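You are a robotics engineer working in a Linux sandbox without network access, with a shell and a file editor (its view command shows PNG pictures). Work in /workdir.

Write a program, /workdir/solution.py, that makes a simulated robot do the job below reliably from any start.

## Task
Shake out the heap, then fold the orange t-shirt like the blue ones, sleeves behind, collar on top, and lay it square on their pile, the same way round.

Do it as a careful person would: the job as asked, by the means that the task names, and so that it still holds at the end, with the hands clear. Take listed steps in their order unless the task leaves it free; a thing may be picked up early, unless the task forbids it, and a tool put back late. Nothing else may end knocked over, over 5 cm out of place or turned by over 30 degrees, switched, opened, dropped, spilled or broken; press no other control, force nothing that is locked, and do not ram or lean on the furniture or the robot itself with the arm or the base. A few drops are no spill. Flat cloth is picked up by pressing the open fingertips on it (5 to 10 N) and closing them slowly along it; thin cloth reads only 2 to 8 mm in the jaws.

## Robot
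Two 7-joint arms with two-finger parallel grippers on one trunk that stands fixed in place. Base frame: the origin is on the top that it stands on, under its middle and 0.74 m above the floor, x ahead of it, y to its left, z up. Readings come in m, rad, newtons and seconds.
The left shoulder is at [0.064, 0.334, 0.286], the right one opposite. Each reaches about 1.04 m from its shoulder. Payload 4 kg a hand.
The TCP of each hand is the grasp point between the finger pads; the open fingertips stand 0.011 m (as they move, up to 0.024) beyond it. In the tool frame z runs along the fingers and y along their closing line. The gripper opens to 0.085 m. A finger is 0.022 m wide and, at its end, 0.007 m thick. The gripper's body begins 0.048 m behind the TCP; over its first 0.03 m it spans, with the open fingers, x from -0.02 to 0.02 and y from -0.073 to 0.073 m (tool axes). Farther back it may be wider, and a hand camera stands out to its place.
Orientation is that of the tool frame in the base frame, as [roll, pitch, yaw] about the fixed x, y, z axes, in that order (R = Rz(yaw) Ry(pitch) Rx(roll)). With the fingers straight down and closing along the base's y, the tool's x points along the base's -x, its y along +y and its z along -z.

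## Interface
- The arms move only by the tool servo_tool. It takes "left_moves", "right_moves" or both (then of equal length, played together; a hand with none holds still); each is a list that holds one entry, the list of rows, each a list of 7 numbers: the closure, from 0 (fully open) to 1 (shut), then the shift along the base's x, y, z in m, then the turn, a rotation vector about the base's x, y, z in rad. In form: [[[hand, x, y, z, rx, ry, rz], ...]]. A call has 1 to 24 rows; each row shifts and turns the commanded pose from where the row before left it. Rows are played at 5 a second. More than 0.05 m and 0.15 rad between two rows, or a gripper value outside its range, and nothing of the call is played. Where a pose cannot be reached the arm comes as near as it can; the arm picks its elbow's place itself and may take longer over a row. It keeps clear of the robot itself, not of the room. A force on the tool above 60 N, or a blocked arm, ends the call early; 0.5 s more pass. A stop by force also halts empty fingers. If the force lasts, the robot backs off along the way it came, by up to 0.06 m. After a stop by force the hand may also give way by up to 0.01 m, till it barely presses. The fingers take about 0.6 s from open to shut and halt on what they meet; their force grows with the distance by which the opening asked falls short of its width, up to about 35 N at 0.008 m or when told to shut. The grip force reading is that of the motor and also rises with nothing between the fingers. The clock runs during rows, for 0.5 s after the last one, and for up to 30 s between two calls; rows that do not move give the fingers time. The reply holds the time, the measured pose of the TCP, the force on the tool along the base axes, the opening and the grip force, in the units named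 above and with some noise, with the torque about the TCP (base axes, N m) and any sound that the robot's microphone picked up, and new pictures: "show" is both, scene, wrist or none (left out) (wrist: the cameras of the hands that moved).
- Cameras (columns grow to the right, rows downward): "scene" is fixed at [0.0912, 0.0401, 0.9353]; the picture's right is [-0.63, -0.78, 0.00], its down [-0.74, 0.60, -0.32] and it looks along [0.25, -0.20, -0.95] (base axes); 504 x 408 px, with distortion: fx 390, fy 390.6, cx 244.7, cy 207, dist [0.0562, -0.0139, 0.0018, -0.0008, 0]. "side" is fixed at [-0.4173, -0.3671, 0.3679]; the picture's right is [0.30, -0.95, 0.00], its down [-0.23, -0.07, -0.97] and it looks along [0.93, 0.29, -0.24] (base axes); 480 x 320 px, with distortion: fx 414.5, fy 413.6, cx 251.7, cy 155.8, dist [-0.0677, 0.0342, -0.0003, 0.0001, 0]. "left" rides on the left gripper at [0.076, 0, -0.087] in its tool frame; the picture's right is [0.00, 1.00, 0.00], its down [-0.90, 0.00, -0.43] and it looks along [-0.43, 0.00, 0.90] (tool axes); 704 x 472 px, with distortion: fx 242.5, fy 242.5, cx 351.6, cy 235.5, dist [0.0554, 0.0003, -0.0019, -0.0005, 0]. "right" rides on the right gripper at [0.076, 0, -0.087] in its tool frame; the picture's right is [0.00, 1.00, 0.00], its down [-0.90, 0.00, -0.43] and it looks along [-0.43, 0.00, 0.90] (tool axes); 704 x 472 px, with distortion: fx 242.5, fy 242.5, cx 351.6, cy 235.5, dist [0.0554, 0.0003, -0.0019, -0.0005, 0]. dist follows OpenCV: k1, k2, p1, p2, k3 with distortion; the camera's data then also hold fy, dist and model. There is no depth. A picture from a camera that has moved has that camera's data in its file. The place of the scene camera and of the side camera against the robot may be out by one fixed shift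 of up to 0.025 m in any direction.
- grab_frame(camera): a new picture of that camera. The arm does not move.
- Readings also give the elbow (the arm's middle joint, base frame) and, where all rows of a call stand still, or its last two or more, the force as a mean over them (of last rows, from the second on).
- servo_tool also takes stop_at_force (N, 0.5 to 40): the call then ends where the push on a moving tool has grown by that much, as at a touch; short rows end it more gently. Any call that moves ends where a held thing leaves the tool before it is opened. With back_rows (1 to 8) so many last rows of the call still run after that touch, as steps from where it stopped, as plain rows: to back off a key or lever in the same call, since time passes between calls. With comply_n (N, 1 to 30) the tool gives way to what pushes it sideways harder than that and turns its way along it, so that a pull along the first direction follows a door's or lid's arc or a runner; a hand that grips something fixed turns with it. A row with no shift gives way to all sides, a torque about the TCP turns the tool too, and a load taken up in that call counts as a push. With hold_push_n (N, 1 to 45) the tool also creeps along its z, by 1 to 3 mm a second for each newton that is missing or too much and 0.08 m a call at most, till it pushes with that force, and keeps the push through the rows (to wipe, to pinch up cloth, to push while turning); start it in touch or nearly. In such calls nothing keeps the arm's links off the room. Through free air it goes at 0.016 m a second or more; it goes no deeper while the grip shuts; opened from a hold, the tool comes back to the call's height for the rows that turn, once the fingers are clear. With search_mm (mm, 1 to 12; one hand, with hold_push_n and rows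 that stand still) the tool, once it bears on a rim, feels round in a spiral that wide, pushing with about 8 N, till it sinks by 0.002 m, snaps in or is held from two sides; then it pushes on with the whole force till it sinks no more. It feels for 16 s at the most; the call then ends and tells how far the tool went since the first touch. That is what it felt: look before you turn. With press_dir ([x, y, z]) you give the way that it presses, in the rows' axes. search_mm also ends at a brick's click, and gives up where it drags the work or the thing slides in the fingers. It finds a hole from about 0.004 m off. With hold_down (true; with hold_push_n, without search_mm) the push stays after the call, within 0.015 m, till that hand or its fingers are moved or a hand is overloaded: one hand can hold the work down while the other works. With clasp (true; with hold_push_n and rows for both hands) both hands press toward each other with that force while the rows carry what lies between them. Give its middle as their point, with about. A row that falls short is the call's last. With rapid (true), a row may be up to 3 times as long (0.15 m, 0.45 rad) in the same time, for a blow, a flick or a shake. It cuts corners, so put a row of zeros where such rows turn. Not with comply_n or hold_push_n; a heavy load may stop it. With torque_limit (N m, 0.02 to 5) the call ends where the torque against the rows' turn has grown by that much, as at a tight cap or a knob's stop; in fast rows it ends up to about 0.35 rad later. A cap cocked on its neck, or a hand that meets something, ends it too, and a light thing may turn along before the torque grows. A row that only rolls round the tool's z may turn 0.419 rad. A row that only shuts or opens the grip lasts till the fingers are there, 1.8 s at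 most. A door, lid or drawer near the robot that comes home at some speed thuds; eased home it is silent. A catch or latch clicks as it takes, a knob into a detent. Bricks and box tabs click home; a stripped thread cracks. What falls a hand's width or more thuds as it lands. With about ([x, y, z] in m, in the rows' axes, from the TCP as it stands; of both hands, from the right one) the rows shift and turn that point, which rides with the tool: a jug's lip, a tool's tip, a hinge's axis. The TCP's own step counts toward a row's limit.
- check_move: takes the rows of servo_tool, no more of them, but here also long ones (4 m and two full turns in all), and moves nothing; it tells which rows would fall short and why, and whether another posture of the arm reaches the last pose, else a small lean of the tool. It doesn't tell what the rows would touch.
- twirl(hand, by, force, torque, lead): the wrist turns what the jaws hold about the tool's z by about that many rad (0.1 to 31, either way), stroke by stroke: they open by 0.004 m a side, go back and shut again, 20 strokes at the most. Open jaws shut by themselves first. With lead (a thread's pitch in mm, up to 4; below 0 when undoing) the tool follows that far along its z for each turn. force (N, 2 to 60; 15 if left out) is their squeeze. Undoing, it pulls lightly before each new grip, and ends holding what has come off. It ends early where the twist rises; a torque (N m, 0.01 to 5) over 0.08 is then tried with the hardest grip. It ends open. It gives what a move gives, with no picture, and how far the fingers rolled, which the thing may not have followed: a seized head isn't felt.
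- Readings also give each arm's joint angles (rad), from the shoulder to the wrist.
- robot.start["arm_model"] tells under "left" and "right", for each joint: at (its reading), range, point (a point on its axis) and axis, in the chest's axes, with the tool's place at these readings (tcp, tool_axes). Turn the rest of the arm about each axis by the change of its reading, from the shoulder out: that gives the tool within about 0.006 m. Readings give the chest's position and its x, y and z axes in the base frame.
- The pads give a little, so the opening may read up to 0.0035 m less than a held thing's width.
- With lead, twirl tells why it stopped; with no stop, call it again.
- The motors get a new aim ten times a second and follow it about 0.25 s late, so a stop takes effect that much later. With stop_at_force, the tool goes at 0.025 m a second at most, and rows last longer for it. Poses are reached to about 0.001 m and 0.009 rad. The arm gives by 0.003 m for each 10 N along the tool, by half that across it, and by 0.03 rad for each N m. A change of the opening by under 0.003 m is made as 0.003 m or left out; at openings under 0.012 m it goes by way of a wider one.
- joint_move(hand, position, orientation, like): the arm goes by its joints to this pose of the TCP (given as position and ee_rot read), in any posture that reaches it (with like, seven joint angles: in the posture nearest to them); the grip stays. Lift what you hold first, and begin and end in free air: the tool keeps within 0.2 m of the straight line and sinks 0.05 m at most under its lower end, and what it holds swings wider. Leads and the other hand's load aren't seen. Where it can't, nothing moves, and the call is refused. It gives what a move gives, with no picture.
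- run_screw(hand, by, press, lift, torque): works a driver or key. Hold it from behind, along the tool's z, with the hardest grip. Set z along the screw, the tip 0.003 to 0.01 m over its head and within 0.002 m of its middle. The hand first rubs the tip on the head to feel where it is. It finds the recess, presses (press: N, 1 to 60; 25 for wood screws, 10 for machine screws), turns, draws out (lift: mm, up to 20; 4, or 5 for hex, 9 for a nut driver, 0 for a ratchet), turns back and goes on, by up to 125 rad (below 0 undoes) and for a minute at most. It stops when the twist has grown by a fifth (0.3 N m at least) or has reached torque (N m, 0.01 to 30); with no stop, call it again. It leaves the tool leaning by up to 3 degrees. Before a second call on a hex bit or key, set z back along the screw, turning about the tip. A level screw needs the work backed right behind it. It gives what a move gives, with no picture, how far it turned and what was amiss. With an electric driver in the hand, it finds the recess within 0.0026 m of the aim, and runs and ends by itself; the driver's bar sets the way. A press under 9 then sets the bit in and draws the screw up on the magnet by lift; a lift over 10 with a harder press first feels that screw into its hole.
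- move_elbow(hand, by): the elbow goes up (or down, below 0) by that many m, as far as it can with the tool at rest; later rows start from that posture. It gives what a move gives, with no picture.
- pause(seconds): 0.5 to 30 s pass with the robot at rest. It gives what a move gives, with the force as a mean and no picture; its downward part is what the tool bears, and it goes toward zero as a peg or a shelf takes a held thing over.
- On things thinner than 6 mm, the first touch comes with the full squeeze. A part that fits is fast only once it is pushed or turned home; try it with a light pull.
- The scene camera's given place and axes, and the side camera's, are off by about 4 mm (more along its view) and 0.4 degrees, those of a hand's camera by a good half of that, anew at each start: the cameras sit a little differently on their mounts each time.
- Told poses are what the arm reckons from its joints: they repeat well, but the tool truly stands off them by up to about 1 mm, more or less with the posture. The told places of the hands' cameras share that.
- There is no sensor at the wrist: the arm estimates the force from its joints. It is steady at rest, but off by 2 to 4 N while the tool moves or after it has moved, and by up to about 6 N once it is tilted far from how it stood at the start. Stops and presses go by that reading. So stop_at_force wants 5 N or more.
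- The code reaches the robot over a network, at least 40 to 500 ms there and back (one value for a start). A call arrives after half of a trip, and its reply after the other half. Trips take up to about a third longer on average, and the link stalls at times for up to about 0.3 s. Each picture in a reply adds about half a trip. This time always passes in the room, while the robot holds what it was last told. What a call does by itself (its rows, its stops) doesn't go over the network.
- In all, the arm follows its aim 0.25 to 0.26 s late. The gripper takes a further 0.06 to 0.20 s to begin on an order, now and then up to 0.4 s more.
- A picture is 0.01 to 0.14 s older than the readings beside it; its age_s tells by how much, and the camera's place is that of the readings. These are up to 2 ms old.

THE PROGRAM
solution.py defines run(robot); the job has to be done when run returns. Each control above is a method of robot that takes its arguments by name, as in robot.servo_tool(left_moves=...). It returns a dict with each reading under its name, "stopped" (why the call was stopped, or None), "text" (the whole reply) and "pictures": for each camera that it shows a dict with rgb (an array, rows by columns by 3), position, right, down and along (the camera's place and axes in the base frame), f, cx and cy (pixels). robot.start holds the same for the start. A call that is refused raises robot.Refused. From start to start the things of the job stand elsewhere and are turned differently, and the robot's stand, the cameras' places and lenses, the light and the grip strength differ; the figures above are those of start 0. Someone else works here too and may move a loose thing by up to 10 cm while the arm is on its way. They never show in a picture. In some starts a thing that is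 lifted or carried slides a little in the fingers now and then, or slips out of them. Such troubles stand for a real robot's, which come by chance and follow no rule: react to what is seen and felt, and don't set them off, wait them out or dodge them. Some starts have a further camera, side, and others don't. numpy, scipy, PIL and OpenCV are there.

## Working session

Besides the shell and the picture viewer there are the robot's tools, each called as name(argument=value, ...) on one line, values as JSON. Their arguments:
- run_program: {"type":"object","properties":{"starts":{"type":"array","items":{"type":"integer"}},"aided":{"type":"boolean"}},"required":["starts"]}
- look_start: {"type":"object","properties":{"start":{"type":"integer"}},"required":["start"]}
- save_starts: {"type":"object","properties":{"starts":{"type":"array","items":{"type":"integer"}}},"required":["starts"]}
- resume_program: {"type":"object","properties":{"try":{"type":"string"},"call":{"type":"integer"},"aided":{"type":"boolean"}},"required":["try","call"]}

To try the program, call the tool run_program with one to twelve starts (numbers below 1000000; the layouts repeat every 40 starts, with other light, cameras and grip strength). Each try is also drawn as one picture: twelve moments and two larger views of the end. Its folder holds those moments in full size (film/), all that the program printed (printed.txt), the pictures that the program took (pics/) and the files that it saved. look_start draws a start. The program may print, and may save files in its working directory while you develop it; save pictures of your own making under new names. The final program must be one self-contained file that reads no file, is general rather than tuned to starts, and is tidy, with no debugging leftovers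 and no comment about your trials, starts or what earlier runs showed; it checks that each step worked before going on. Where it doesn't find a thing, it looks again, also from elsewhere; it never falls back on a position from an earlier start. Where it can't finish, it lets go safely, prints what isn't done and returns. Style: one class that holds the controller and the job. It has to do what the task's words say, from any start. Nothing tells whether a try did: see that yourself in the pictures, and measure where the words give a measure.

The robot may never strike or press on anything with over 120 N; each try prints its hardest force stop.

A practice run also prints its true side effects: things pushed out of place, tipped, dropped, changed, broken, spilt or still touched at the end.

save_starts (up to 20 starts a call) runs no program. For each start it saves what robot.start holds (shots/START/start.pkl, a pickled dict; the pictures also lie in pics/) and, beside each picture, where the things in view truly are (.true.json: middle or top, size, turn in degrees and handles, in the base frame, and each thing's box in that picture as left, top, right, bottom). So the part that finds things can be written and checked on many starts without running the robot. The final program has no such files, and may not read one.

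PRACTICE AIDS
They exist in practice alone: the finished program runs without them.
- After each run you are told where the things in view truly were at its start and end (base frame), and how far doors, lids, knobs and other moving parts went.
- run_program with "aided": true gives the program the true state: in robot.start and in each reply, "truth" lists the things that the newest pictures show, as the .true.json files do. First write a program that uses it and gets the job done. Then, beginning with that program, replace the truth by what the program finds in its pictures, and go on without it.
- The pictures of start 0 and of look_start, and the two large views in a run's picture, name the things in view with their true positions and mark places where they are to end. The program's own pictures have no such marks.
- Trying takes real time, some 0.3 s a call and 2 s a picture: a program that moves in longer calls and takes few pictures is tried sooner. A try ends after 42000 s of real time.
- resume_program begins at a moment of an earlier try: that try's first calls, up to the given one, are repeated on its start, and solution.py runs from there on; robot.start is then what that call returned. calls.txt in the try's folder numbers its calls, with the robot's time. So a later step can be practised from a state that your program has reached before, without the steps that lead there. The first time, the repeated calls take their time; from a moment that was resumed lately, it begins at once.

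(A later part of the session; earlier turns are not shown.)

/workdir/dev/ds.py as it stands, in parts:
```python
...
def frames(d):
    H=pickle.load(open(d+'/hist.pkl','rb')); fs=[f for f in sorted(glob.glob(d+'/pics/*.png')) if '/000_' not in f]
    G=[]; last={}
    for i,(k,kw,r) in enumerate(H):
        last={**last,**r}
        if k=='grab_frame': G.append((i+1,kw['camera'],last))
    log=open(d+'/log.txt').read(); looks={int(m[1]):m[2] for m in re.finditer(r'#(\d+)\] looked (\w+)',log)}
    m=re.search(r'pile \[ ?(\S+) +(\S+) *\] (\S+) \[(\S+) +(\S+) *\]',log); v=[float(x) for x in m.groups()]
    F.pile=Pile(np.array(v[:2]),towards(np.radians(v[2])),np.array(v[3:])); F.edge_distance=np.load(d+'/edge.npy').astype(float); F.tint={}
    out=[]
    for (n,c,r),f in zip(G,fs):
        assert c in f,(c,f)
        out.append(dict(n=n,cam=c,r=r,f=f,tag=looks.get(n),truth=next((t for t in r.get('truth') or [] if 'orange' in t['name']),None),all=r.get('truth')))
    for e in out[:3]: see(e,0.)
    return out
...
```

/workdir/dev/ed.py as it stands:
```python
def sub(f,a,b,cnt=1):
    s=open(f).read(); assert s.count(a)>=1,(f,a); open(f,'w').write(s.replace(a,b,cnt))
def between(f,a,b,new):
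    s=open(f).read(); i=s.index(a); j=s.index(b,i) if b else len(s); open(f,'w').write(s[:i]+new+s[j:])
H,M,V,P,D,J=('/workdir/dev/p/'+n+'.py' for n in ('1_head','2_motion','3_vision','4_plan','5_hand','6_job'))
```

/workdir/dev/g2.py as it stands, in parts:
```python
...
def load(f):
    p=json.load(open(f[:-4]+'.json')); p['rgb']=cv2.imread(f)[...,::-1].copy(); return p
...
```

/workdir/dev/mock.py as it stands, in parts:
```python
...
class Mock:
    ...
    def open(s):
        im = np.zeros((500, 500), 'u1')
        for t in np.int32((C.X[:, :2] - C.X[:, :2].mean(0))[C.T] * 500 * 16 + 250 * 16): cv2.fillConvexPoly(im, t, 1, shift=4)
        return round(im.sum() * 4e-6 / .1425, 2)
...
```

run_program(starts=[4001,4002,4006,4008,4009,4012,4014,4018,4023,4024,4031,4036], aided=true)

```text
start 4001: the program ran to its end; ended at 478 s after 204 calls; force stops 0; side effects: none; picture: runs/014_start4001/film.png
truly, at the start (base frame, m): orange t-shirt middle [0.208, -0.172, 0.027], its own corners (two of the hem, then the upper outer ends) [[0.209, -0.182, 0.001], [0.228, -0.127, 0.001], [0.241, -0.089, 0.002], [0.177, -0.258, 0.001]], the middle of its top edge [0.295, -0.109, 0.003], 24% lying open; folded blue t-shirt middle [0.559, 0.057, 0.031], turned 53.0 degrees; folded blue t-shirt middle [0.56, 0.061, 0.01], turned 51.0 degrees
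truly, at the end (base frame, m): orange t-shirt middle [0.577, 0.051, 0.057], its own corners (two of the hem, then the upper outer ends) [[0.444, 0.049, 0.043], [0.528, 0.118, 0.054], [0.608, 0.125, 0.058], [0.561, 0.032, 0.051]], the middle of its top edge [0.498, 0.118, 0.054], 29% lying open; folded blue t-shirt middle [0.559, 0.057, 0.031], turned 53.0 degrees; folded blue t-shirt middle [0.56, 0.061, 0.01], turned 51.0 degrees

start 4002: the program ran to its end; ended at 563 s after 236 calls; force stops 0; side effects: none; picture: runs/014_start4002/film.png
truly, at the start (base frame, m): orange t-shirt middle [0.349, 0.042, 0.028], its own corners (two of the hem, then the upper outer ends) [[0.284, 0.043, 0.002], [0.334, -0.034, 0.002], [0.37, -0.052, 0.001], [0.286, 0.11, 0.001]], the middle of its top edge [0.451, 0.046, 0.002], 20% lying open; folded blue t-shirt middle [0.437, 0.457, 0.031], turned 91.0 degrees; folded blue t-shirt middle [0.438, 0.466, 0.01], turned 88.0 degrees
truly, at the end (base frame, m): orange t-shirt middle [0.459, 0.475, 0.055], its own corners (two of the hem, then the upper outer ends) [[0.384, 0.451, 0.043], [0.377, 0.533, 0.046], [0.401, 0.481, 0.048], [0.463, 0.371, 0.042]], the middle of its top edge [0.356, 0.449, 0.08], 28% lying open; folded blue t-shirt middle [0.437, 0.457, 0.031], turned 91.0 degrees

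start 4006: the program ran to its end; ended at 866 s after 361 calls; force stops 0; side effects: none; picture: runs/014_start4006/film.png
truly, at the start (base frame, m): orange t-shirt middle [0.193, -0.197, 0.027], its own corners (two of the hem, then the upper outer ends) [[0.203, -0.196, 0.001], [0.15, -0.173, 0.001], [0.113, -0.155, 0.002], [0.276, -0.236, 0.001]], the middle of its top edge [0.139, -0.104, 0.003], 24% lying open; folded blue t-shirt middle [0.479, -0.007, 0.031], turned 64.0 degrees; folded blue t-shirt middle [0.481, -0.002, 0.01], turned 61.0 degrees
truly, at the end (base frame, m): orange t-shirt middle [0.182, 0.005, 0.009], its own corners (two of the hem, then the upper outer ends) [[0.225, -0.203, 0.012], [0.122, -0.203, 0.026], [0.137, 0.098, 0.021], [0.267, 0.116, 0.016]], the middle of its top edge [0.167, 0.191, 0.023], 51% lying open

start 4008: the program ran to its end; ended at 730 s after 325 calls; force stops 0; side effects: none; picture: runs/014_start4008/film.png
truly, at the start (base frame, m): orange t-shirt middle [0.173, -0.181, 0.028], its own corners (two of the hem, then the upper outer ends) [[0.142, -0.123, 0.002], [0.099, -0.205, 0.002], [0.101, -0.245, 0.001], [0.201, -0.092, 0.001]], the middle of its top edge [0.227, -0.267, 0.002], 20% lying open; folded blue t-shirt middle [0.497, 0.0, 0.031], turned 50.0 degrees; folded blue t-shirt middle [0.499, 0.005, 0.01], turned 48.0 degrees
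truly, at the end (base frame, m): orange t-shirt middle [0.354, -0.002, 0.012], its own corners (two of the hem, then the upper outer ends) [[0.25, -0.065, 0.01], [0.466, -0.239, 0.018], [0.186, -0.131, 0.004], [0.376, 0.249, 0.005]], the middle of its top edge [0.259, 0.119, 0.008], 51% lying open

start 4009: the program ran to its end; ended at 500 s after 218 calls; force stops 0; side effects: none; picture: runs/014_start4009/film.png
truly, at the start (base frame, m): orange t-shirt middle [0.229, -0.082, 0.027], its own corners (two of the hem, then the upper outer ends) [[0.237, -0.075, 0.001], [0.179, -0.084, 0.001], [0.139, -0.088, 0.002], [0.32, -0.071, 0.001]], the middle of its top edge [0.134, -0.031, 0.003], 24% lying open; folded blue t-shirt middle [0.498, 0.109, 0.031], turned 53.0 degrees; folded blue t-shirt middle [0.499, 0.113, 0.01], turned 50.0 degrees
truly, at the end (base frame, m): orange t-shirt middle [0.515, 0.1, 0.056], its own corners (two of the hem, then the upper outer ends) [[0.443, 0.143, 0.049], [0.46, 0.162, 0.043], [0.52, 0.165, 0.06], [0.45, 0.065, 0.047]], the middle of its top edge [0.419, 0.155, 0.045], 26% lying open; folded blue t-shirt middle [0.498, 0.109, 0.031], turned 53.0 degrees; folded blue t-shirt middle [0.499, 0.113, 0.01], turned 50.0 degrees

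start 4012: the program ran to its end; ended at 726 s after 329 calls; force stops 0; side effects: child tee is still touched; picture: runs/014_start4012/film.png
truly, at the start (base frame, m): orange t-shirt middle [0.16, -0.191, 0.027], its own corners (two of the hem, then the upper outer ends) [[0.15, -0.196, 0.001], [0.209, -0.198, 0.001], [0.249, -0.201, 0.002], [0.068, -0.185, 0.001]], the middle of its top edge [0.244, -0.258, 0.003], 24% lying open; folded blue t-shirt middle [0.449, -0.006, 0.031], turned 50.0 degrees; folded blue t-shirt middle [0.452, -0.001, 0.01], turned 47.0 degrees
truly, at the end (base frame, m): orange t-shirt middle [0.141, -0.199, 0.018], its own corners (two of the hem, then the upper outer ends) [[0.332, -0.411, 0.004], [0.193, -0.232, 0.008], [-0.015, -0.037, 0.057], [0.174, -0.236, 0.001]], the middle of its top edge [0.05, -0.076, 0.002], 28% lying open

start 4014: the program ran to its end; ended at 405 s after 182 calls; force stops 0; side effects: none; picture: runs/014_start4014/film.png
truly, at the start (base frame, m): orange t-shirt middle [0.184, -0.199, 0.028], its own corners (two of the hem, then the upper outer ends) [[0.234, -0.241, 0.002], [0.243, -0.149, 0.002], [0.227, -0.113, 0.001], [0.191, -0.292, 0.001]], the middle of its top edge [0.102, -0.139, 0.002], 21% lying open; folded blue t-shirt middle [0.513, 0.063, 0.031], turned 42.0 degrees; folded blue t-shirt middle [0.523, 0.07, 0.01], turned 39.0 degrees
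truly, at the end (base frame, m): orange t-shirt middle [0.52, 0.043, 0.057], its own corners (two of the hem, then the upper outer ends) [[0.417, 0.07, 0.043], [0.498, 0.125, 0.048], [0.549, 0.086, 0.055], [0.506, -0.079, 0.061]], the middle of its top edge [0.445, 0.137, 0.044], 27% lying open; folded blue t-shirt middle [0.514, 0.057, 0.031], turned 47.0 degrees; folded blue t-shirt middle [0.523, 0.07, 0.01], turned 39.0 degrees

start 4018: the program ran to its end; ended at 771 s after 334 calls; force stops 0; side effects: none; picture: runs/014_start4018/film.png
truly, at the start (base frame, m): orange t-shirt middle [0.188, -0.19, 0.028], its own corners (two of the hem, then the upper outer ends) [[0.252, -0.177, 0.002], [0.186, -0.113, 0.002], [0.147, -0.103, 0.001], [0.264, -0.243, 0.001]], the middle of its top edge [0.089, -0.217, 0.002], 20% lying open; folded blue t-shirt middle [0.457, -0.018, 0.031], turned 36.0 degrees; folded blue t-shirt middle [0.468, -0.01, 0.01], turned 34.0 degrees
truly, at the end (base frame, m): orange t-shirt middle [0.229, -0.193, 0.007], its own corners (two of the hem, then the upper outer ends) [[0.033, -0.17, 0.042], [0.151, 0.054, 0.015], [0.445, -0.147, 0.008], [0.182, -0.383, 0.001]], the middle of its top edge [0.388, -0.321, 0.008], 82% lying open
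truly, parts that move: spares box front wall turns from 90 (shut) to 0 (open) degrees: -0 at the start, -0 to -0 on the way, -0 at the end; spares box right front ear turns from 90 (shut) to 0 (open) degrees: -0 at the start, -0 to -0 on the way, -0 at the end; spares box inner wall turns from 90 (shut) to 0 (open) degrees: 0 at the start, 0 to 0 on the way, 0 at the end; spares box right side turns from 90 (shut) to 0 (open) degrees: 0 at the start, 0 to 0 on the way, 0 at the end; spares box back wall turns from 90 (shut) to 0 (open) degrees: -0 at the start, -0 to -0 on the way, -0 at the end; spares box right back ear turns from 90 (shut) to 0 (open) degrees: 0 at the start, 0 to 0 on the way, 0 at the end; spares box lid turns from 90 (shut) to 0 (open) degrees: 0 at the start, 0 to 0 on the way, 0 at the end; spares box right lid wing turns from 90 (shut) to 0 (open) degrees: 0 at the start, 0 to 0 on the way, 0 at the end

start 4023: the program ran to its end; ended at 843 s after 393 calls; force stops 0; side effects: none; picture: runs/014_start4023/film.png
truly, at the start (base frame, m): orange t-shirt middle [0.167, -0.134, 0.027], its own corners (two of the hem, then the upper outer ends) [[0.164, -0.144, 0.001], [0.202, -0.099, 0.001], [0.228, -0.069, 0.002], [0.107, -0.203, 0.001]], the middle of its top edge [0.271, -0.107, 0.003], 25% lying open; folded blue t-shirt middle [0.491, 0.072, 0.031], turned 54.0 degrees; folded blue t-shirt middle [0.491, 0.075, 0.01], turned 51.0 degrees
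truly, at the end (base frame, m): orange t-shirt middle [0.527, 0.075, 0.052], its own corners (two of the hem, then the upper outer ends) [[0.455, 0.123, 0.051], [0.542, 0.214, 0.021], [0.502, 0.098, 0.052], [0.457, 0.035, 0.043]], the middle of its top edge [0.433, 0.132, 0.043], 28% lying open; folded blue t-shirt middle [0.492, 0.074, 0.031], turned 54.0 degrees; folded blue t-shirt middle [0.492, 0.076, 0.01], turned 51.0 degrees

start 4024: the program ran to its end; ended at 380 s after 171 calls; force stops 0; side effects: none; picture: runs/014_start4024/film.png
truly, at the start (base frame, m): orange t-shirt middle [0.349, -0.047, 0.027], its own corners (two of the hem, then the upper outer ends) [[0.339, -0.043, 0.001], [0.375, -0.089, 0.001], [0.398, -0.122, 0.002], [0.295, 0.027, 0.001]], the middle of its top edge [0.352, -0.155, 0.003], 24% lying open; folded blue t-shirt middle [0.436, 0.283, 0.031], turned 103.0 degrees; folded blue t-shirt middle [0.434, 0.285, 0.01], turned 100.0 degrees
truly, at the end (base frame, m): orange t-shirt middle [0.442, 0.295, 0.056], its own corners (two of the hem, then the upper outer ends) [[0.364, 0.276, 0.05], [0.353, 0.322, 0.048], [0.383, 0.312, 0.055], [0.433, 0.222, 0.052]], the middle of its top edge [0.342, 0.266, 0.071], 27% lying open; folded blue t-shirt middle [0.436, 0.283, 0.031], turned 103.0 degrees

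start 4031: the program ran to its end; ended at 752 s after 310 calls; force stops 0; side effects: none; picture: runs/014_start4031/film.png
truly, at the start (base frame, m): orange t-shirt middle [0.222, -0.151, 0.028], its own corners (two of the hem, then the upper outer ends) [[0.277, -0.116, 0.002], [0.193, -0.079, 0.002], [0.153, -0.084, 0.001], [0.312, -0.173, 0.001]], the middle of its top edge [0.139, -0.211, 0.002], 20% lying open; folded blue t-shirt middle [0.545, 0.073, 0.031], turned 30.0 degrees; folded blue t-shirt middle [0.554, 0.077, 0.01], turned 28.0 degrees
truly, at the end (base frame, m): orange t-shirt middle [0.376, -0.017, 0.008], its own corners (two of the hem, then the upper outer ends) [[0.409, 0.258, 0.012], [0.315, 0.006, 0.002], [0.496, -0.192, 0.037], [0.159, 0.049, 0.005]], the middle of its top edge [0.318, -0.159, 0.002], 56% lying open

start 4036: the program ran to its end; ended at 831 s after 335 calls; force stops 0; side effects: none; picture: runs/014_start4036/film.png
truly, at the start (base frame, m): orange t-shirt middle [0.179, -0.18, 0.028], its own corners (two of the hem, then the upper outer ends) [[0.186, -0.115, 0.002], [0.105, -0.159, 0.002], [0.084, -0.193, 0.001], [0.252, -0.123, 0.001]], the middle of its top edge [0.176, -0.282, 0.002], 20% lying open; folded blue t-shirt middle [0.449, -0.011, 0.031], turned 42.0 degrees; folded blue t-shirt middle [0.458, -0.005, 0.01], turned 40.0 degrees
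truly, at the end (base frame, m): orange t-shirt middle [0.32, -0.125, 0.009], its own corners (two of the hem, then the upper outer ends) [[0.177, 0.083, 0.002], [0.269, -0.129, 0.002], [0.534, -0.196, 0.014], [0.115, -0.15, 0.001]], the middle of its top edge [0.319, -0.289, 0.004], 57% lying open
truly, parts that move: spares box right front ear turns from 90 (shut) to 0 (open) degrees: -0 at the start, -0 to -0 on the way, -0 at the end; spares box right side turns from 90 (shut) to 0 (open) degrees: 0 at the start, 0 to 0 on the way, 0 at the end; spares box right back ear turns from 90 (shut) to 0 (open) degrees: 0 at the start, 0 to 0 on the way, 0 at the end
```

```bash
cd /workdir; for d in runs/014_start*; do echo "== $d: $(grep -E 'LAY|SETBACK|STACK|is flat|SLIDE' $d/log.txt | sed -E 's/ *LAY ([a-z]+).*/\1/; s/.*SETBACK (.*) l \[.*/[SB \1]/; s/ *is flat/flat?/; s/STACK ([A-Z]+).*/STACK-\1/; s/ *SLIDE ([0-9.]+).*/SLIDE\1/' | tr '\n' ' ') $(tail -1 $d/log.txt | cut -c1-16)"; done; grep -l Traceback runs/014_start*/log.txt
```

```text
== runs/014_start4001: rope diam flat flat? False flat flat? True SLIDE10.5 STACK-OK  [477s 6161 #204]
== runs/014_start4002: rope rope flap rope rope flap diam sleeves flat flat? True STACK-OK  [563s 7588 #236]
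== runs/014_start4006: rope rope diam sleeves flat flat? True SLIDE29.7 STACK-BAD rope rope diam sleeves flat flat? True SLIDE29.6  [865s 10852 #361
== runs/014_start4008: rope rope diam sleeves sleeves flat flat? True SLIDE10.8 STACK-BAD rope rope diam rope diam  [730s 10265 #325
== runs/014_start4009: rope flap rope diam sleeves flat flat? True SLIDE13.7 STACK-OK  [500s 6940 #218]
== runs/014_start4012: rope diam rope diam sleeves flat flat? True SLIDE19.2 STACK-BAD rope flap diam rope diam [SB an arm cannot go that way]  [726s 10246 #329
== runs/014_start4014: rope flap diam sleeves flat flat? True SLIDE13.1 STACK-OK  [405s 5632 #182]
== runs/014_start4018: rope flap rope diam sleeves flat flat? True SLIDE29.6 STACK-BAD rope flap diam sleeves swap flat  [771s 10214 #334
== runs/014_start4023: rope rope diam sleeves flat flat? True SLIDE15.8 STACK-BAD rope rope diam sleeves flat flat? True SLIDE15.8 STACK-BAD  [842s 11071 #393
== runs/014_start4024: rope diam sleeves flat flat? True STACK-OK  [380s 5087 #171]
== runs/014_start4031: rope flap rope diam sleeves swap flat flat? True SLIDE10.1 STACK-BAD rope rope diam  [752s 10083 #310
== runs/014_start4036: rope rope rope flap diam sleeves flat flat? True SLIDE27.3 [SB the shirt lies out of reach] rope diam sleeves flat flat? True SLIDE24.5 [SB the shirt lies out of reach] rope diam  [830s 10515 #335
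```

```bash
cd /workdir/dev; python3 m2.py 014 4001,4002,4006,4008,4009,4012,4014,4018,4023,4024,4031,4036; grep -E "STACK|strip" ../runs/014_start*/log.txt | sed 's/np.float64//g; s/..\/runs\/014_start//; s/\/log.txt//' | cut -c1-200
```

```text
4001:   strip [0.181 0.153] -72.3 1.0 [-0.098 -0.009] [0.1   0.434] [(0.19), (0.192), (0.192), (0.185), (0.179)]
4001:STACK OK [[-0.117, -0.108, 0.099, 0.105], [-0.117, -0.113, 0.097, 0.107]]
4002:   strip [ 0.102 -0.03 ] -1.2 1.0 [-0.095 -0.013] [0.097 0.438] [(0.178), (0.188), (0.188), (0.18), (0.188)]
4002:STACK OK [[-0.096, -0.092, 0.112, 0.122], [-0.121, -0.117, 0.095, 0.107]]
4006:   strip [ 0.165 -0.219] 85.5 1.0 [-0.098 -0.009] [0.099 0.431] [(0.177), (0.189), (0.191), (0.183), (0.189)]
4006:STACK BAD [[-0.106, -0.101, 0.097, 0.108], [-0.113, -0.107, 0.096, 0.104]]
4008:   strip [ 0.049 -0.049] -39.4 1.0 [-0.096 -0.008] [0.097 0.436] [(0.188), (0.188), (0.189), (0.186), (0.187)]
4008:STACK BAD [[-0.143, -0.128, 0.116, 0.13], [-0.102, -0.087, 0.16, 0.175]]
4009:   strip [0.144 0.177] -66.7 1.0 [-0.099 -0.013] [0.109 0.429] [(0.19), (0.192), (0.195), (0.192), (0.199)]
4009:STACK OK [[-0.103, -0.095, 0.093, 0.097], [-0.111, -0.108, 0.102, 0.114]]
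4012:   strip [ 0.055 -0.031] -50.0 1.0 [-0.096 -0.009] [0.103 0.438] [(0.189), (0.185), (0.189), (0.185), (0.183)]
4012:STACK BAD [[-0.088, -0.081, 0.109, 0.114], [-0.11, -0.106, 0.107, 0.12]]
4014:   strip [0.158 0.167] -71.9 1.0 [-0.095 -0.008] [0.099 0.434] [(0.182), (0.185), (0.188), (0.178), (0.188)]
4014:STACK OK [[-0.117, -0.111, 0.088, 0.093], [-0.114, -0.108, 0.107, 0.117]]
4018:   strip [ 0.048 -0.054] -46.6 1.0 [-0.099 -0.01 ] [0.103 0.433] [(0.18), (0.186), (0.188), (0.188), (0.2)]
4018:STACK BAD [[-0.095, -0.091, 0.135, 0.145], [-0.119, -0.115, 0.102, 0.115]]
4023:   strip [0.175 0.204] -84.2 0.86 [-0.105 -0.011] [0.113 0.43 ] [(0.185), (0.191), (0.194), (0.213), (0.199)]
4023:STACK BAD [[-0.116, -0.105, 0.099, 0.103], [-0.11, -0.105, 0.115, 0.129]]
4023:   strip [0.102 0.191] -66.5 1.0 [-0.095 -0.015] [0.094 0.428] [(0.179), (0.186), (0.188), (0.183), (0.183)]
4023:STACK BAD [[-0.084, -0.077, 0.12, 0.131], [-0.124, -0.121, 0.086, 0.095]]
4024:   strip [ 0.111 -0.046] -1.8 1.0 [-0.093 -0.007] [0.095 0.431] [(0.172), (0.184), (0.184), (0.178), (0.176)]
4024:STACK OK [[-0.084, -0.081, 0.101, 0.106], [-0.111, -0.107, 0.105, 0.114]]
4031:   strip [0.213 0.229] -82.7 1.0 [-0.096 -0.006] [0.096 0.426] [(0.188), (0.19), (0.19), (0.178), (0.167)]
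4031:STACK BAD [[-0.08, -0.073, 0.121, 0.126], [-0.123, -0.119, 0.096, 0.112]]
```

View /workdir/v/a.png

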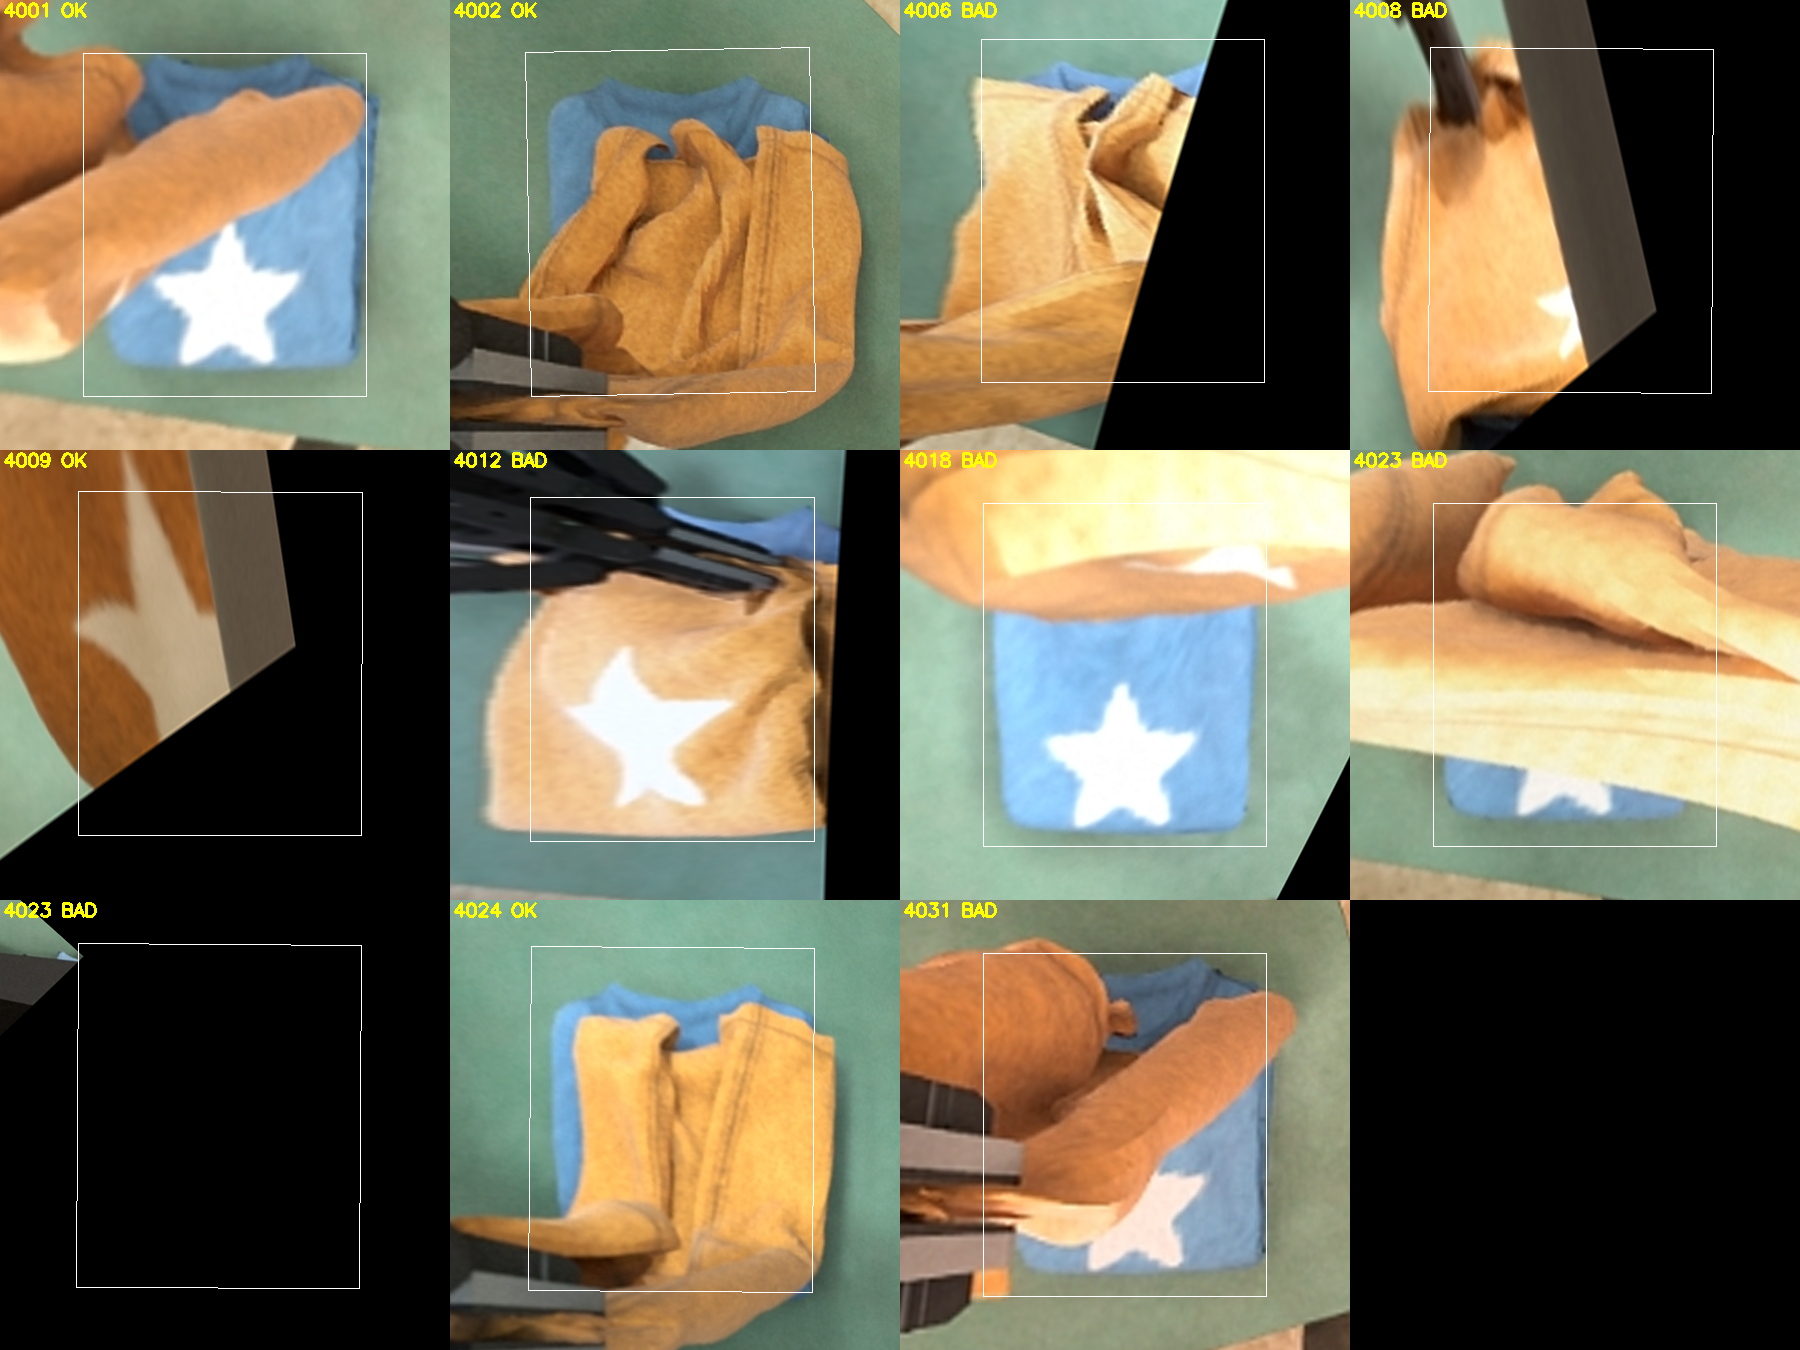

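```bash
cd /workdir/dev; python3 - <<'EOF'
from ed import *
sub('ds.py',"H=pickle.load(open(d+'/hist.pkl','rb'));","H=[h for h in pickle.load(open(d+'/hist.pkl','rb')) if h[0] not in ('fit_fold','overhang')];")
EOF
python3 m2.py 014 4001,4002,4006,4008,4009,4012,4014,4018,4023,4024,4031
```

```text
(no output)
```

View /workdir/v/a.png

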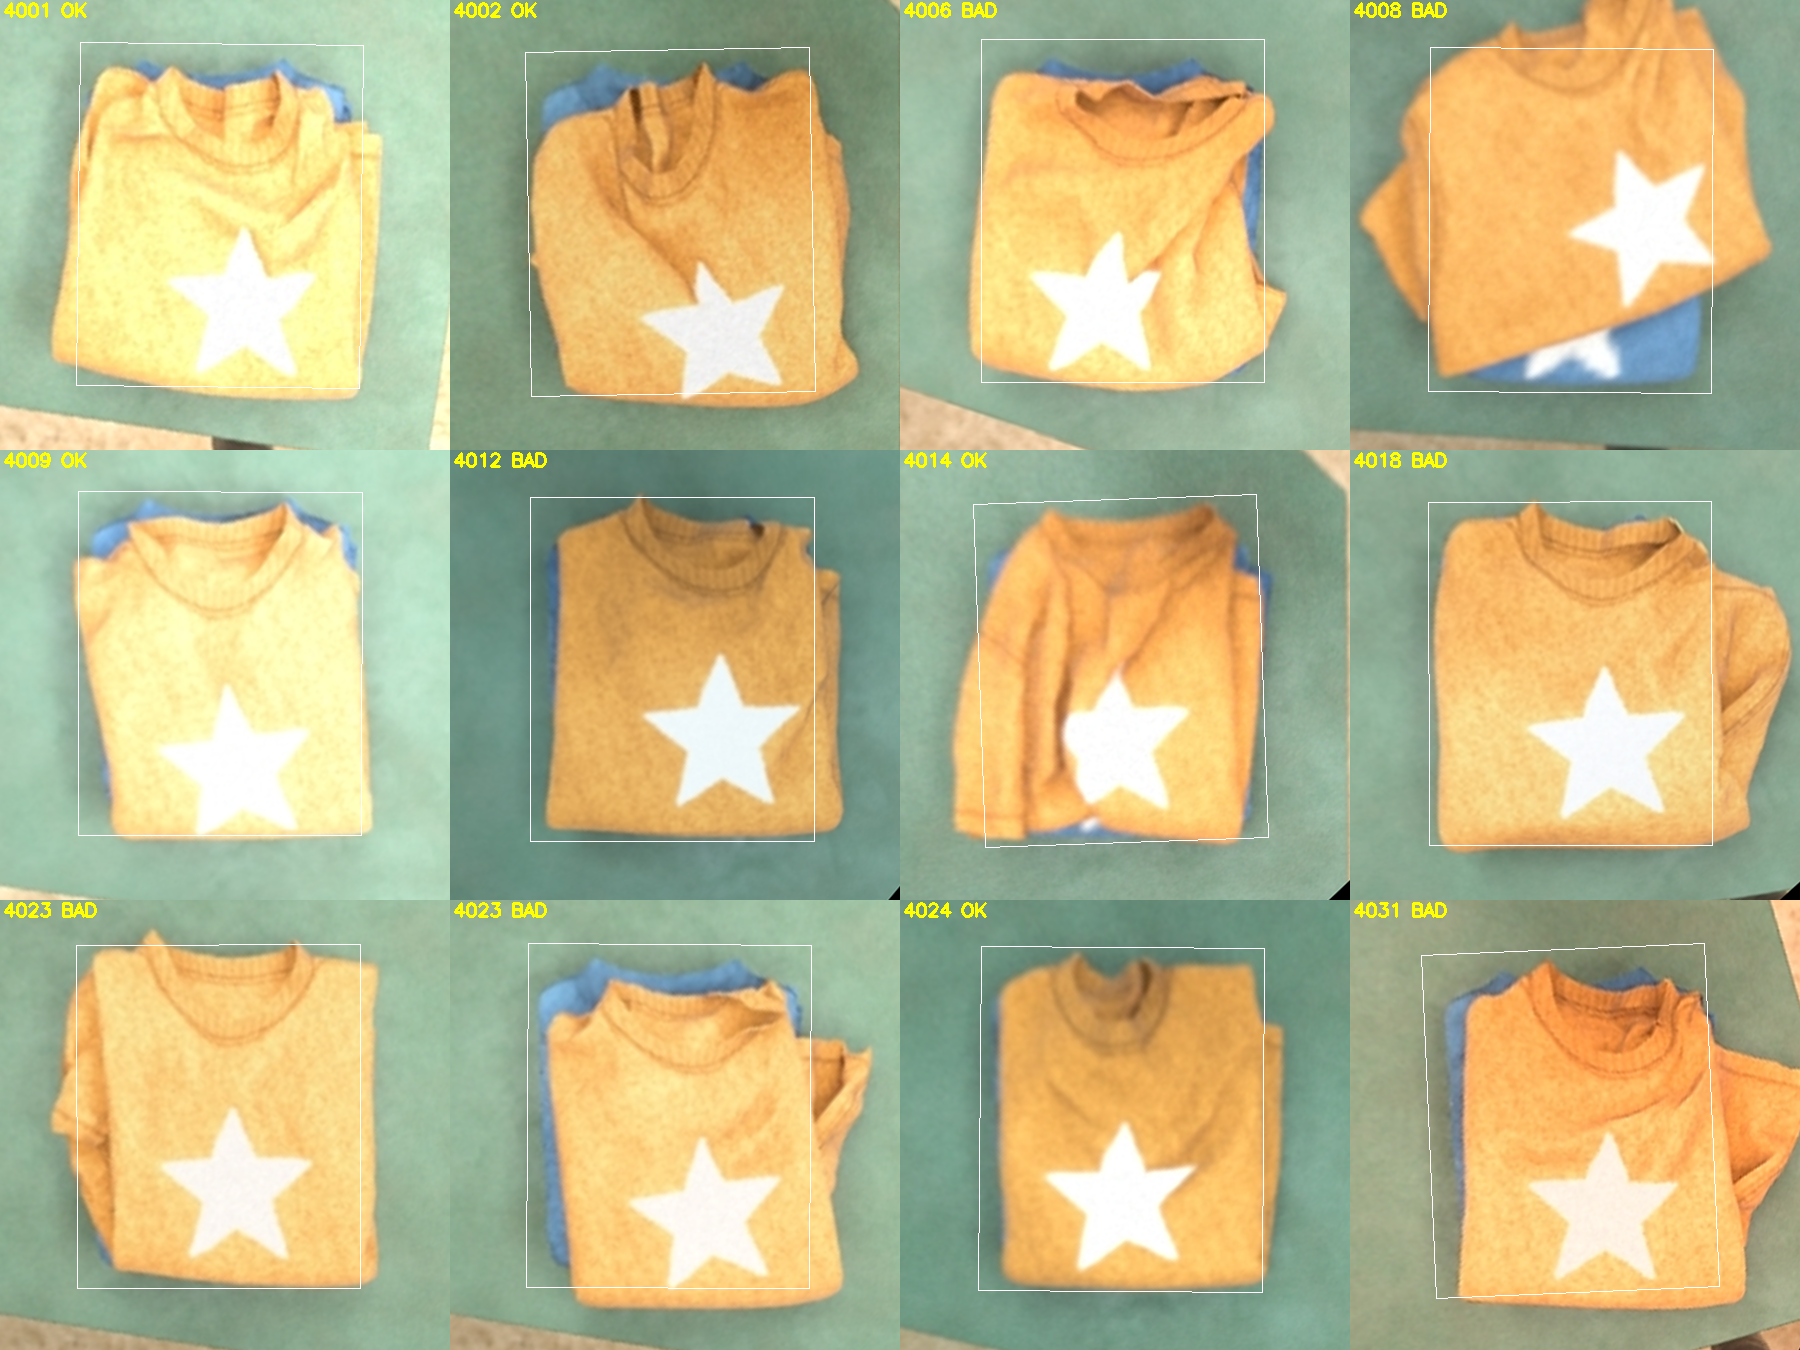

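```bash
cd /workdir; for s in 4001 4002 4006 4008 4009 4012 4014 4018 4023 4024 4031; do echo "== $s"; grep -E -B3 -A12 "stretched 0.1[2-6]" runs/014_start$s/log.txt | grep -E "on pile|pinched|stretched|plan " | sed -E 's/ F\[[^]]*\]//g' | cut -c1-235; done
```

```text
== 4001
   plan 14.3 (0.2s) [[0.355, -0.176], [0.229, -0.216]] {'l': [0.36, -0.17, 0.03, 0.44, 0.22, 0.1], 'r': [0.23, -0.22, 0.03, 3.06, 0.24, -0.02]} 
[444s 5502 #185] pinched l [0.36, -0.175, 0.029] w0.0044 r [0.234, -0.218, 0.029] w0.0041
[455s 5778 #188] stretched 0.136 -> 0.136 l [0.564, 0.142, 0.484] w0.0041 r [0.483, 0.033, 0.483] w0.0041
   on pile [[-0.071, 0.085, 0.069], [0.017, 0.082, 0.091], [0.042, 0.11, 0.379], [-0.035, 0.085, 0.339], [-0.003, 0.019, 0.468]] 0.497
   on pile [[-0.077, 0.075, 0.043], [0.029, 0.064, 0.062], [0.028, -0.082, 0.166], [-0.032, -0.098, 0.134], [-0.001, -0.168, 0.26]] 0.287
   on pile [[-0.079, 0.076, 0.043], [0.027, 0.063, 0.058], [0.082, 0.008, 0.054], [-0.022, -0.024, 0.05], [0.004, 0.059, 0.089]] 0.093
   on pile [[-0.078, 0.094, 0.043], [0.027, 0.068, 0.054], [0.08, 0.007, 0.058], [-0.022, -0.01, 0.051], [0.01, 0.092, 0.054]] 0.091
== 4002
[528s 6761 #216] pinched l [0.471, 0.028, 0.028] w0.0061 r [0.468, -0.107, 0.03] w0.003
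[537s 6994 #219] stretched 0.139 -> 0.139 l [0.385, 0.528, 0.483] w0.0049 r [0.384, 0.391, 0.482] w0.0027
   on pile [[-0.007, 0.054, 0.063], [0.042, 0.069, 0.101], [0.049, 0.096, 0.417], [-0.091, 0.035, 0.345], [-0.004, 0.014, 0.453]] 0.487
   on pile [[-0.009, 0.052, 0.054], [0.068, 0.059, 0.053], [0.049, -0.097, 0.207], [-0.091, -0.155, 0.132], [-0.002, -0.18, 0.243]] 0.278
   on pile [[-0.009, 0.055, 0.043], [0.073, 0.062, 0.048], [0.021, 0.038, 0.047], [-0.089, -0.023, 0.042], [0.001, 0.04, 0.098]] 0.099
   on pile [[-0.009, 0.055, 0.043], [0.073, 0.062, 0.046], [0.021, 0.038, 0.048], [-0.089, -0.024, 0.042], [-0.011, 0.083, 0.08]] 0.088
== 4006
[449s 5737 #186] pinched l [0.129, 0.151, 0.029] w0.0053 r [0.266, 0.146, 0.029] w0.004
[459s 5968 #189] stretched 0.146 -> 0.146 l [0.48, 0.075, 0.486] w0.0043 r [0.41, -0.054, 0.486] w0.0036
   on pile [[-0.001, 0.106, 0.089], [0.031, 0.107, 0.093], [-0.004, 0.098, 0.411], [-0.005, 0.085, 0.391], [0.037, 0.037, 0.461]] 0.484
   on pile [[-0.006, 0.088, 0.05], [0.057, 0.088, 0.065], [-0.02, -0.098, 0.212], [-0.011, -0.094, 0.182], [0.034, -0.146, 0.253]] 0.277
   on pile [[-0.003, 0.088, 0.048], [0.051, 0.083, 0.061], [-0.018, 0.044, 0.052], [-0.033, 0.026, 0.05], [0.036, 0.054, 0.064]] 0.088
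   on pile [[-0.003, 0.086, 0.047], [0.048, 0.084, 0.05], [-0.019, 0.044, 0.054], [-0.033, 0.025, 0.05], [0.031, 0.077, 0.074]] 0.088
== 4008
[484s 6519 #209] pinched l [0.383, -0.227, 0.029] w0.0048 r [0.294, -0.336, 0.028] w0.0032
[493s 6744 #212] stretched 0.143 -> 0.143 l [0.518, 0.1, 0.486] w0.0043 r [0.422, -0.007, 0.487] w0.0029
   on pile [[-0.11, 0.06, 0.065], [0.035, 0.074, 0.085], [0.018, 0.109, 0.366], [-0.12, 0.104, 0.331], [0.019, 0.05, 0.467]] 0.487
   on pile [[-0.099, 0.063, 0.024], [0.034, 0.077, 0.057], [0.009, -0.084, 0.162], [-0.111, -0.083, 0.124], [0.014, -0.151, 0.256]] 0.277
   on pile [[-0.097, 0.062, 0.025], [0.038, 0.079, 0.059], [0.016, 0.036, 0.05], [-0.133, -0.002, 0.007], [0.018, 0.043, 0.069]] 0.081
   on pile [[-0.096, 0.081, 0.02], [0.043, 0.145, 0.006], [0.005, 0.09, 0.046], [-0.137, 0.006, 0.009], [0.002, 0.144, 0.03]] 0.077
== 4009
[474s 6382 #200] pinched l [0.361, -0.123, 0.028] w0.0048 r [0.22, -0.182, 0.029] w0.0069
[483s 6598 #203] stretched 0.155 -> 0.155 l [0.516, 0.196, 0.477] w0.0045 r [0.423, 0.072, 0.476] w0.006
   on pile [[-0.004, 0.065, 0.083], [0.014, 0.072, 0.082], [0.09, 0.075, 0.379], [-0.105, 0.069, 0.4], [-0.017, 0.035, 0.46]] 0.481
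   on pile [[-0.009, 0.063, 0.057], [0.018, 0.066, 0.054], [0.088, -0.101, 0.161], [-0.094, -0.11, 0.189], [-0.012, -0.149, 0.252]] 0.269
   on pile [[-0.008, 0.074, 0.054], [0.017, 0.069, 0.043], [0.055, 0.026, 0.052], [-0.067, 0.019, 0.045], [-0.015, 0.044, 0.07]] 0.084
   on pile [[-0.009, 0.072, 0.049], [0.016, 0.07, 0.043], [0.055, 0.024, 0.06], [-0.067, 0.02, 0.047], [-0.014, 0.098, 0.045]] 0.079
== 4012
[446s 6335 #200] pinched l [0.352, -0.275, 0.03] w0.0064 r [0.252, -0.36, 0.028] w0.004
[454s 6548 #203] stretched 0.136 -> 0.136 l [0.456, 0.08, 0.491] w0.0048 r [0.368, -0.026, 0.492] w0.004
   on pile [[-0.033, 0.093, 0.094], [0.025, 0.102, 0.096], [0.072, 0.086, 0.369], [-0.015, 0.11, 0.4], [0.013, 0.035, 0.482]] 0.498
   on pile [[-0.038, 0.083, 0.062], [0.059, 0.081, 0.061], [0.072, -0.1, 0.155], [-0.029, -0.086, 0.175], [0.017, -0.152, 0.269]] 0.284
   on pile [[-0.041, 0.085, 0.055], [0.068, 0.073, 0.051], [0.065, 0.017, 0.052], [-0.034, 0.005, 0.047], [0.018, 0.055, 0.079]] 0.085
   on pile [[-0.04, 0.087, 0.051], [0.068, 0.075, 0.046], [0.064, 0.017, 0.053], [-0.034, 0.005, 0.047], [0.023, 0.102, 0.047]] 0.08
== 4014
   plan 12.8 (0.1s) [[0.34, -0.164], [0.207, -0.207]] {'l': [0.35, -0.16, 0.03, 0.19, 0.24, 0.04], 'r': [0.21, -0.2, 0.03, 0.71, 0.18, 0.16]} 
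[378s 4972 #163] pinched l [0.343, -0.166, 0.028] w0.0043 r [0.212, -0.202, 0.029] w0.0043
[387s 5230 #166] stretched 0.144 -> 0.144 l [0.526, 0.144, 0.491] w0.0043 r [0.43, 0.046, 0.488] w0.004
   on pile [[-0.067, 0.084, 0.074], [0.032, 0.066, 0.088], [0.054, 0.083, 0.356], [-0.083, 0.022, 0.302], [-0.007, 0.047, 0.471]] 0.494
   on pile [[-0.062, 0.081, 0.043], [0.037, 0.063, 0.06], [0.049, -0.098, 0.148], [-0.083, -0.164, 0.092], [-0.007, -0.143, 0.262]] 0.284
   on pile [[-0.062, 0.081, 0.043], [0.034, 0.062, 0.046], [0.042, -0.001, 0.056], [-0.083, -0.098, 0.068], [-0.004, 0.054, 0.066]] 0.09
   on pile [[-0.062, 0.081, 0.043], [0.034, 0.062, 0.048], [0.042, -0.001, 0.055], [-0.105, -0.088, 0.061], [0.005, 0.108, 0.044]] 0.091
== 4018
   plan 7.7 (0.1s) [[0.358, -0.272], [0.249, -0.376]] {'l': [0.36, -0.27, 0.03, 0.89, 0.15, 0.19], 'r': [0.25, -0.37, 0.03, 0.37, 0.22, 0.09]} 
[444s 5862 #195] pinched l [0.363, -0.27, 0.029] w0.0041 r [0.254, -0.375, 0.028] w0.0041
[453s 6127 #198] stretched 0.155 -> 0.155 l [0.493, 0.07, 0.49] w0.0037 r [0.368, -0.022, 0.49] w0.0041
   on pile [[-0.038, 0.056, 0.085], [0.044, 0.085, 0.084], [-0.006, 0.049, 0.37], [-0.088, 0.091, 0.374], [0.011, 0.025, 0.474]] 0.487
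   on pile [[-0.049, 0.057, 0.059], [0.133, 0.057, 0.002], [-0.005, -0.129, 0.155], [-0.088, -0.097, 0.164], [0.013, -0.159, 0.262]] 0.279
   on pile [[-0.046, 0.061, 0.049], [0.135, 0.057, 0.002], [-0.013, -0.005, 0.06], [-0.063, 0.019, 0.05], [0.015, 0.046, 0.076]] 0.08
   on pile [[-0.045, 0.06, 0.052], [0.135, 0.057, 0.002], [-0.013, -0.006, 0.06], [-0.062, 0.018, 0.052], [0.019, 0.094, 0.043]] 0.085
== 4023
[414s 5308 #181] pinched l [0.291, -0.152, 0.03] w0.0063 r [0.143, -0.163, 0.03] w0.0052
[424s 5651 #185] stretched 0.154 -> 0.154 l [0.503, 0.162, 0.482] w0.0044 r [0.412, 0.04, 0.481] w0.0052
   on pile [[-0.058, 0.141, 0.088], [0.011, 0.079, 0.09], [-0.027, 0.085, 0.419], [-0.113, 0.028, 0.392], [-0.008, 0.04, 0.455]] 0.477
   on pile [[-0.095, 0.107, 0.029], [0.038, 0.074, 0.055], [-0.027, -0.099, 0.208], [-0.104, -0.149, 0.172], [-0.006, -0.146, 0.245]] 0.268
   on pile [[-0.091, 0.106, 0.027], [0.038, 0.074, 0.049], [-0.031, 0.045, 0.051], [-0.113, 0.007, 0.062], [-0.006, 0.043, 0.06]] 0.082
   on pile [[-0.091, 0.105, 0.026], [0.037, 0.075, 0.048], [-0.032, 0.048, 0.054], [-0.114, 0.007, 0.063], [-0.002, 0.113, 0.043]] 0.08
   plan 12.8 (0.1s) [[0.31, -0.121], [0.187, -0.174]] {'l': [0.31, -0.12, 0.03, 0.54, 0.21, 0.12], 'r': [0.19, -0.17, 0.03, 3.16, 0.24, 0.0]} 
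[817s 10660 #375] pinched l [0.315, -0.118, 0.029] w0.0048 r [0.193, -0.174, 0.029] w0.0056
[826s 10837 #378] stretched 0.137 -> 0.137 l [0.5, 0.158, 0.486] w0.0044 r [0.42, 0.046, 0.486] w0.0037
   on pile [[0.019, 0.063, 0.079], [0.056, 0.085, 0.074], [0.042, 0.095, 0.342], [-0.08, 0.077, 0.377], [0.018, 0.018, 0.468]] 0.484
   on pile [[0.016, 0.059, 0.063], [0.115, 0.059, 0.031], [0.041, -0.087, 0.133], [-0.084, -0.116, 0.166], [0.018, -0.166, 0.263]] 0.281
   on pile [[0.015, 0.066, 0.052], [0.139, 0.046, 0.021], [0.022, 0.012, 0.051], [-0.056, 0.011, 0.042], [0.011, 0.049, 0.084]] 0.088
   on pile [[0.014, 0.064, 0.051], [0.139, 0.046, 0.021], [0.022, 0.011, 0.052], [-0.056, 0.011, 0.043], [0.009, 0.087, 0.043]] 0.081
== 4024
[346s 4326 #151] pinched l [0.48, 0.007, 0.028] w0.0065 r [0.476, -0.126, 0.03] w0.0071
[355s 4668 #154] stretched 0.136 -> 0.136 l [0.377, 0.34, 0.482] w0.0048 r [0.409, 0.207, 0.482] w0.0048
   on pile [[0.018, 0.046, 0.093], [0.041, 0.096, 0.097], [0.058, 0.086, 0.4], [-0.079, 0.061, 0.388], [-0.007, 0.01, 0.466]] 0.484
   on pile [[0.005, 0.065, 0.054], [0.061, 0.075, 0.06], [0.061, -0.099, 0.191], [-0.081, -0.119, 0.18], [-0.007, -0.175, 0.256]] 0.273
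   on pile [[0.008, 0.075, 0.048], [0.056, 0.076, 0.051], [0.039, 0.049, 0.049], [-0.059, 0.022, 0.048], [-0.0, 0.033, 0.089]] 0.092
   on pile [[0.008, 0.075, 0.05], [0.055, 0.075, 0.048], [0.038, 0.048, 0.055], [-0.061, 0.021, 0.052], [0.003, 0.099, 0.071]] 0.088
== 4031
   plan 6.8 (0.1s) [[0.324, -0.124], [0.193, -0.141]] {'l': [0.33, -0.12, 0.03, 0.13, 0.24, 0.03], 'r': [0.2, -0.14, 0.03, 3.27, 0.12, 0.02]} 
[577s 7021 #231] pinched l [0.329, -0.125, 0.03] w0.0059 r [0.197, -0.143, 0.028] w0.0044
[585s 7239 #233] stretched 0.136 -> 0.136 l [0.585, 0.146, 0.482] w0.0052 r [0.467, 0.079, 0.482] w0.0044
   on pile [[0.008, 0.077, 0.085], [0.054, 0.076, 0.075], [0.001, 0.078, 0.358], [-0.007, 0.044, 0.39], [0.019, 0.027, 0.471]] 0.481
   on pile [[-0.004, 0.062, 0.059], [0.16, 0.037, 0.004], [-0.002, -0.11, 0.15], [-0.006, -0.101, 0.176], [0.018, -0.156, 0.266]] 0.279
   on pile [[-0.005, 0.066, 0.055], [0.16, 0.041, 0.003], [0.029, 0.019, 0.047], [-0.035, 0.033, 0.05], [0.018, 0.041, 0.071]] 0.081
   on pile [[-0.003, 0.065, 0.051], [0.16, 0.041, 0.003], [0.029, 0.018, 0.047], [-0.035, 0.032, 0.053], [0.024, 0.092, 0.046]] 0.082
```

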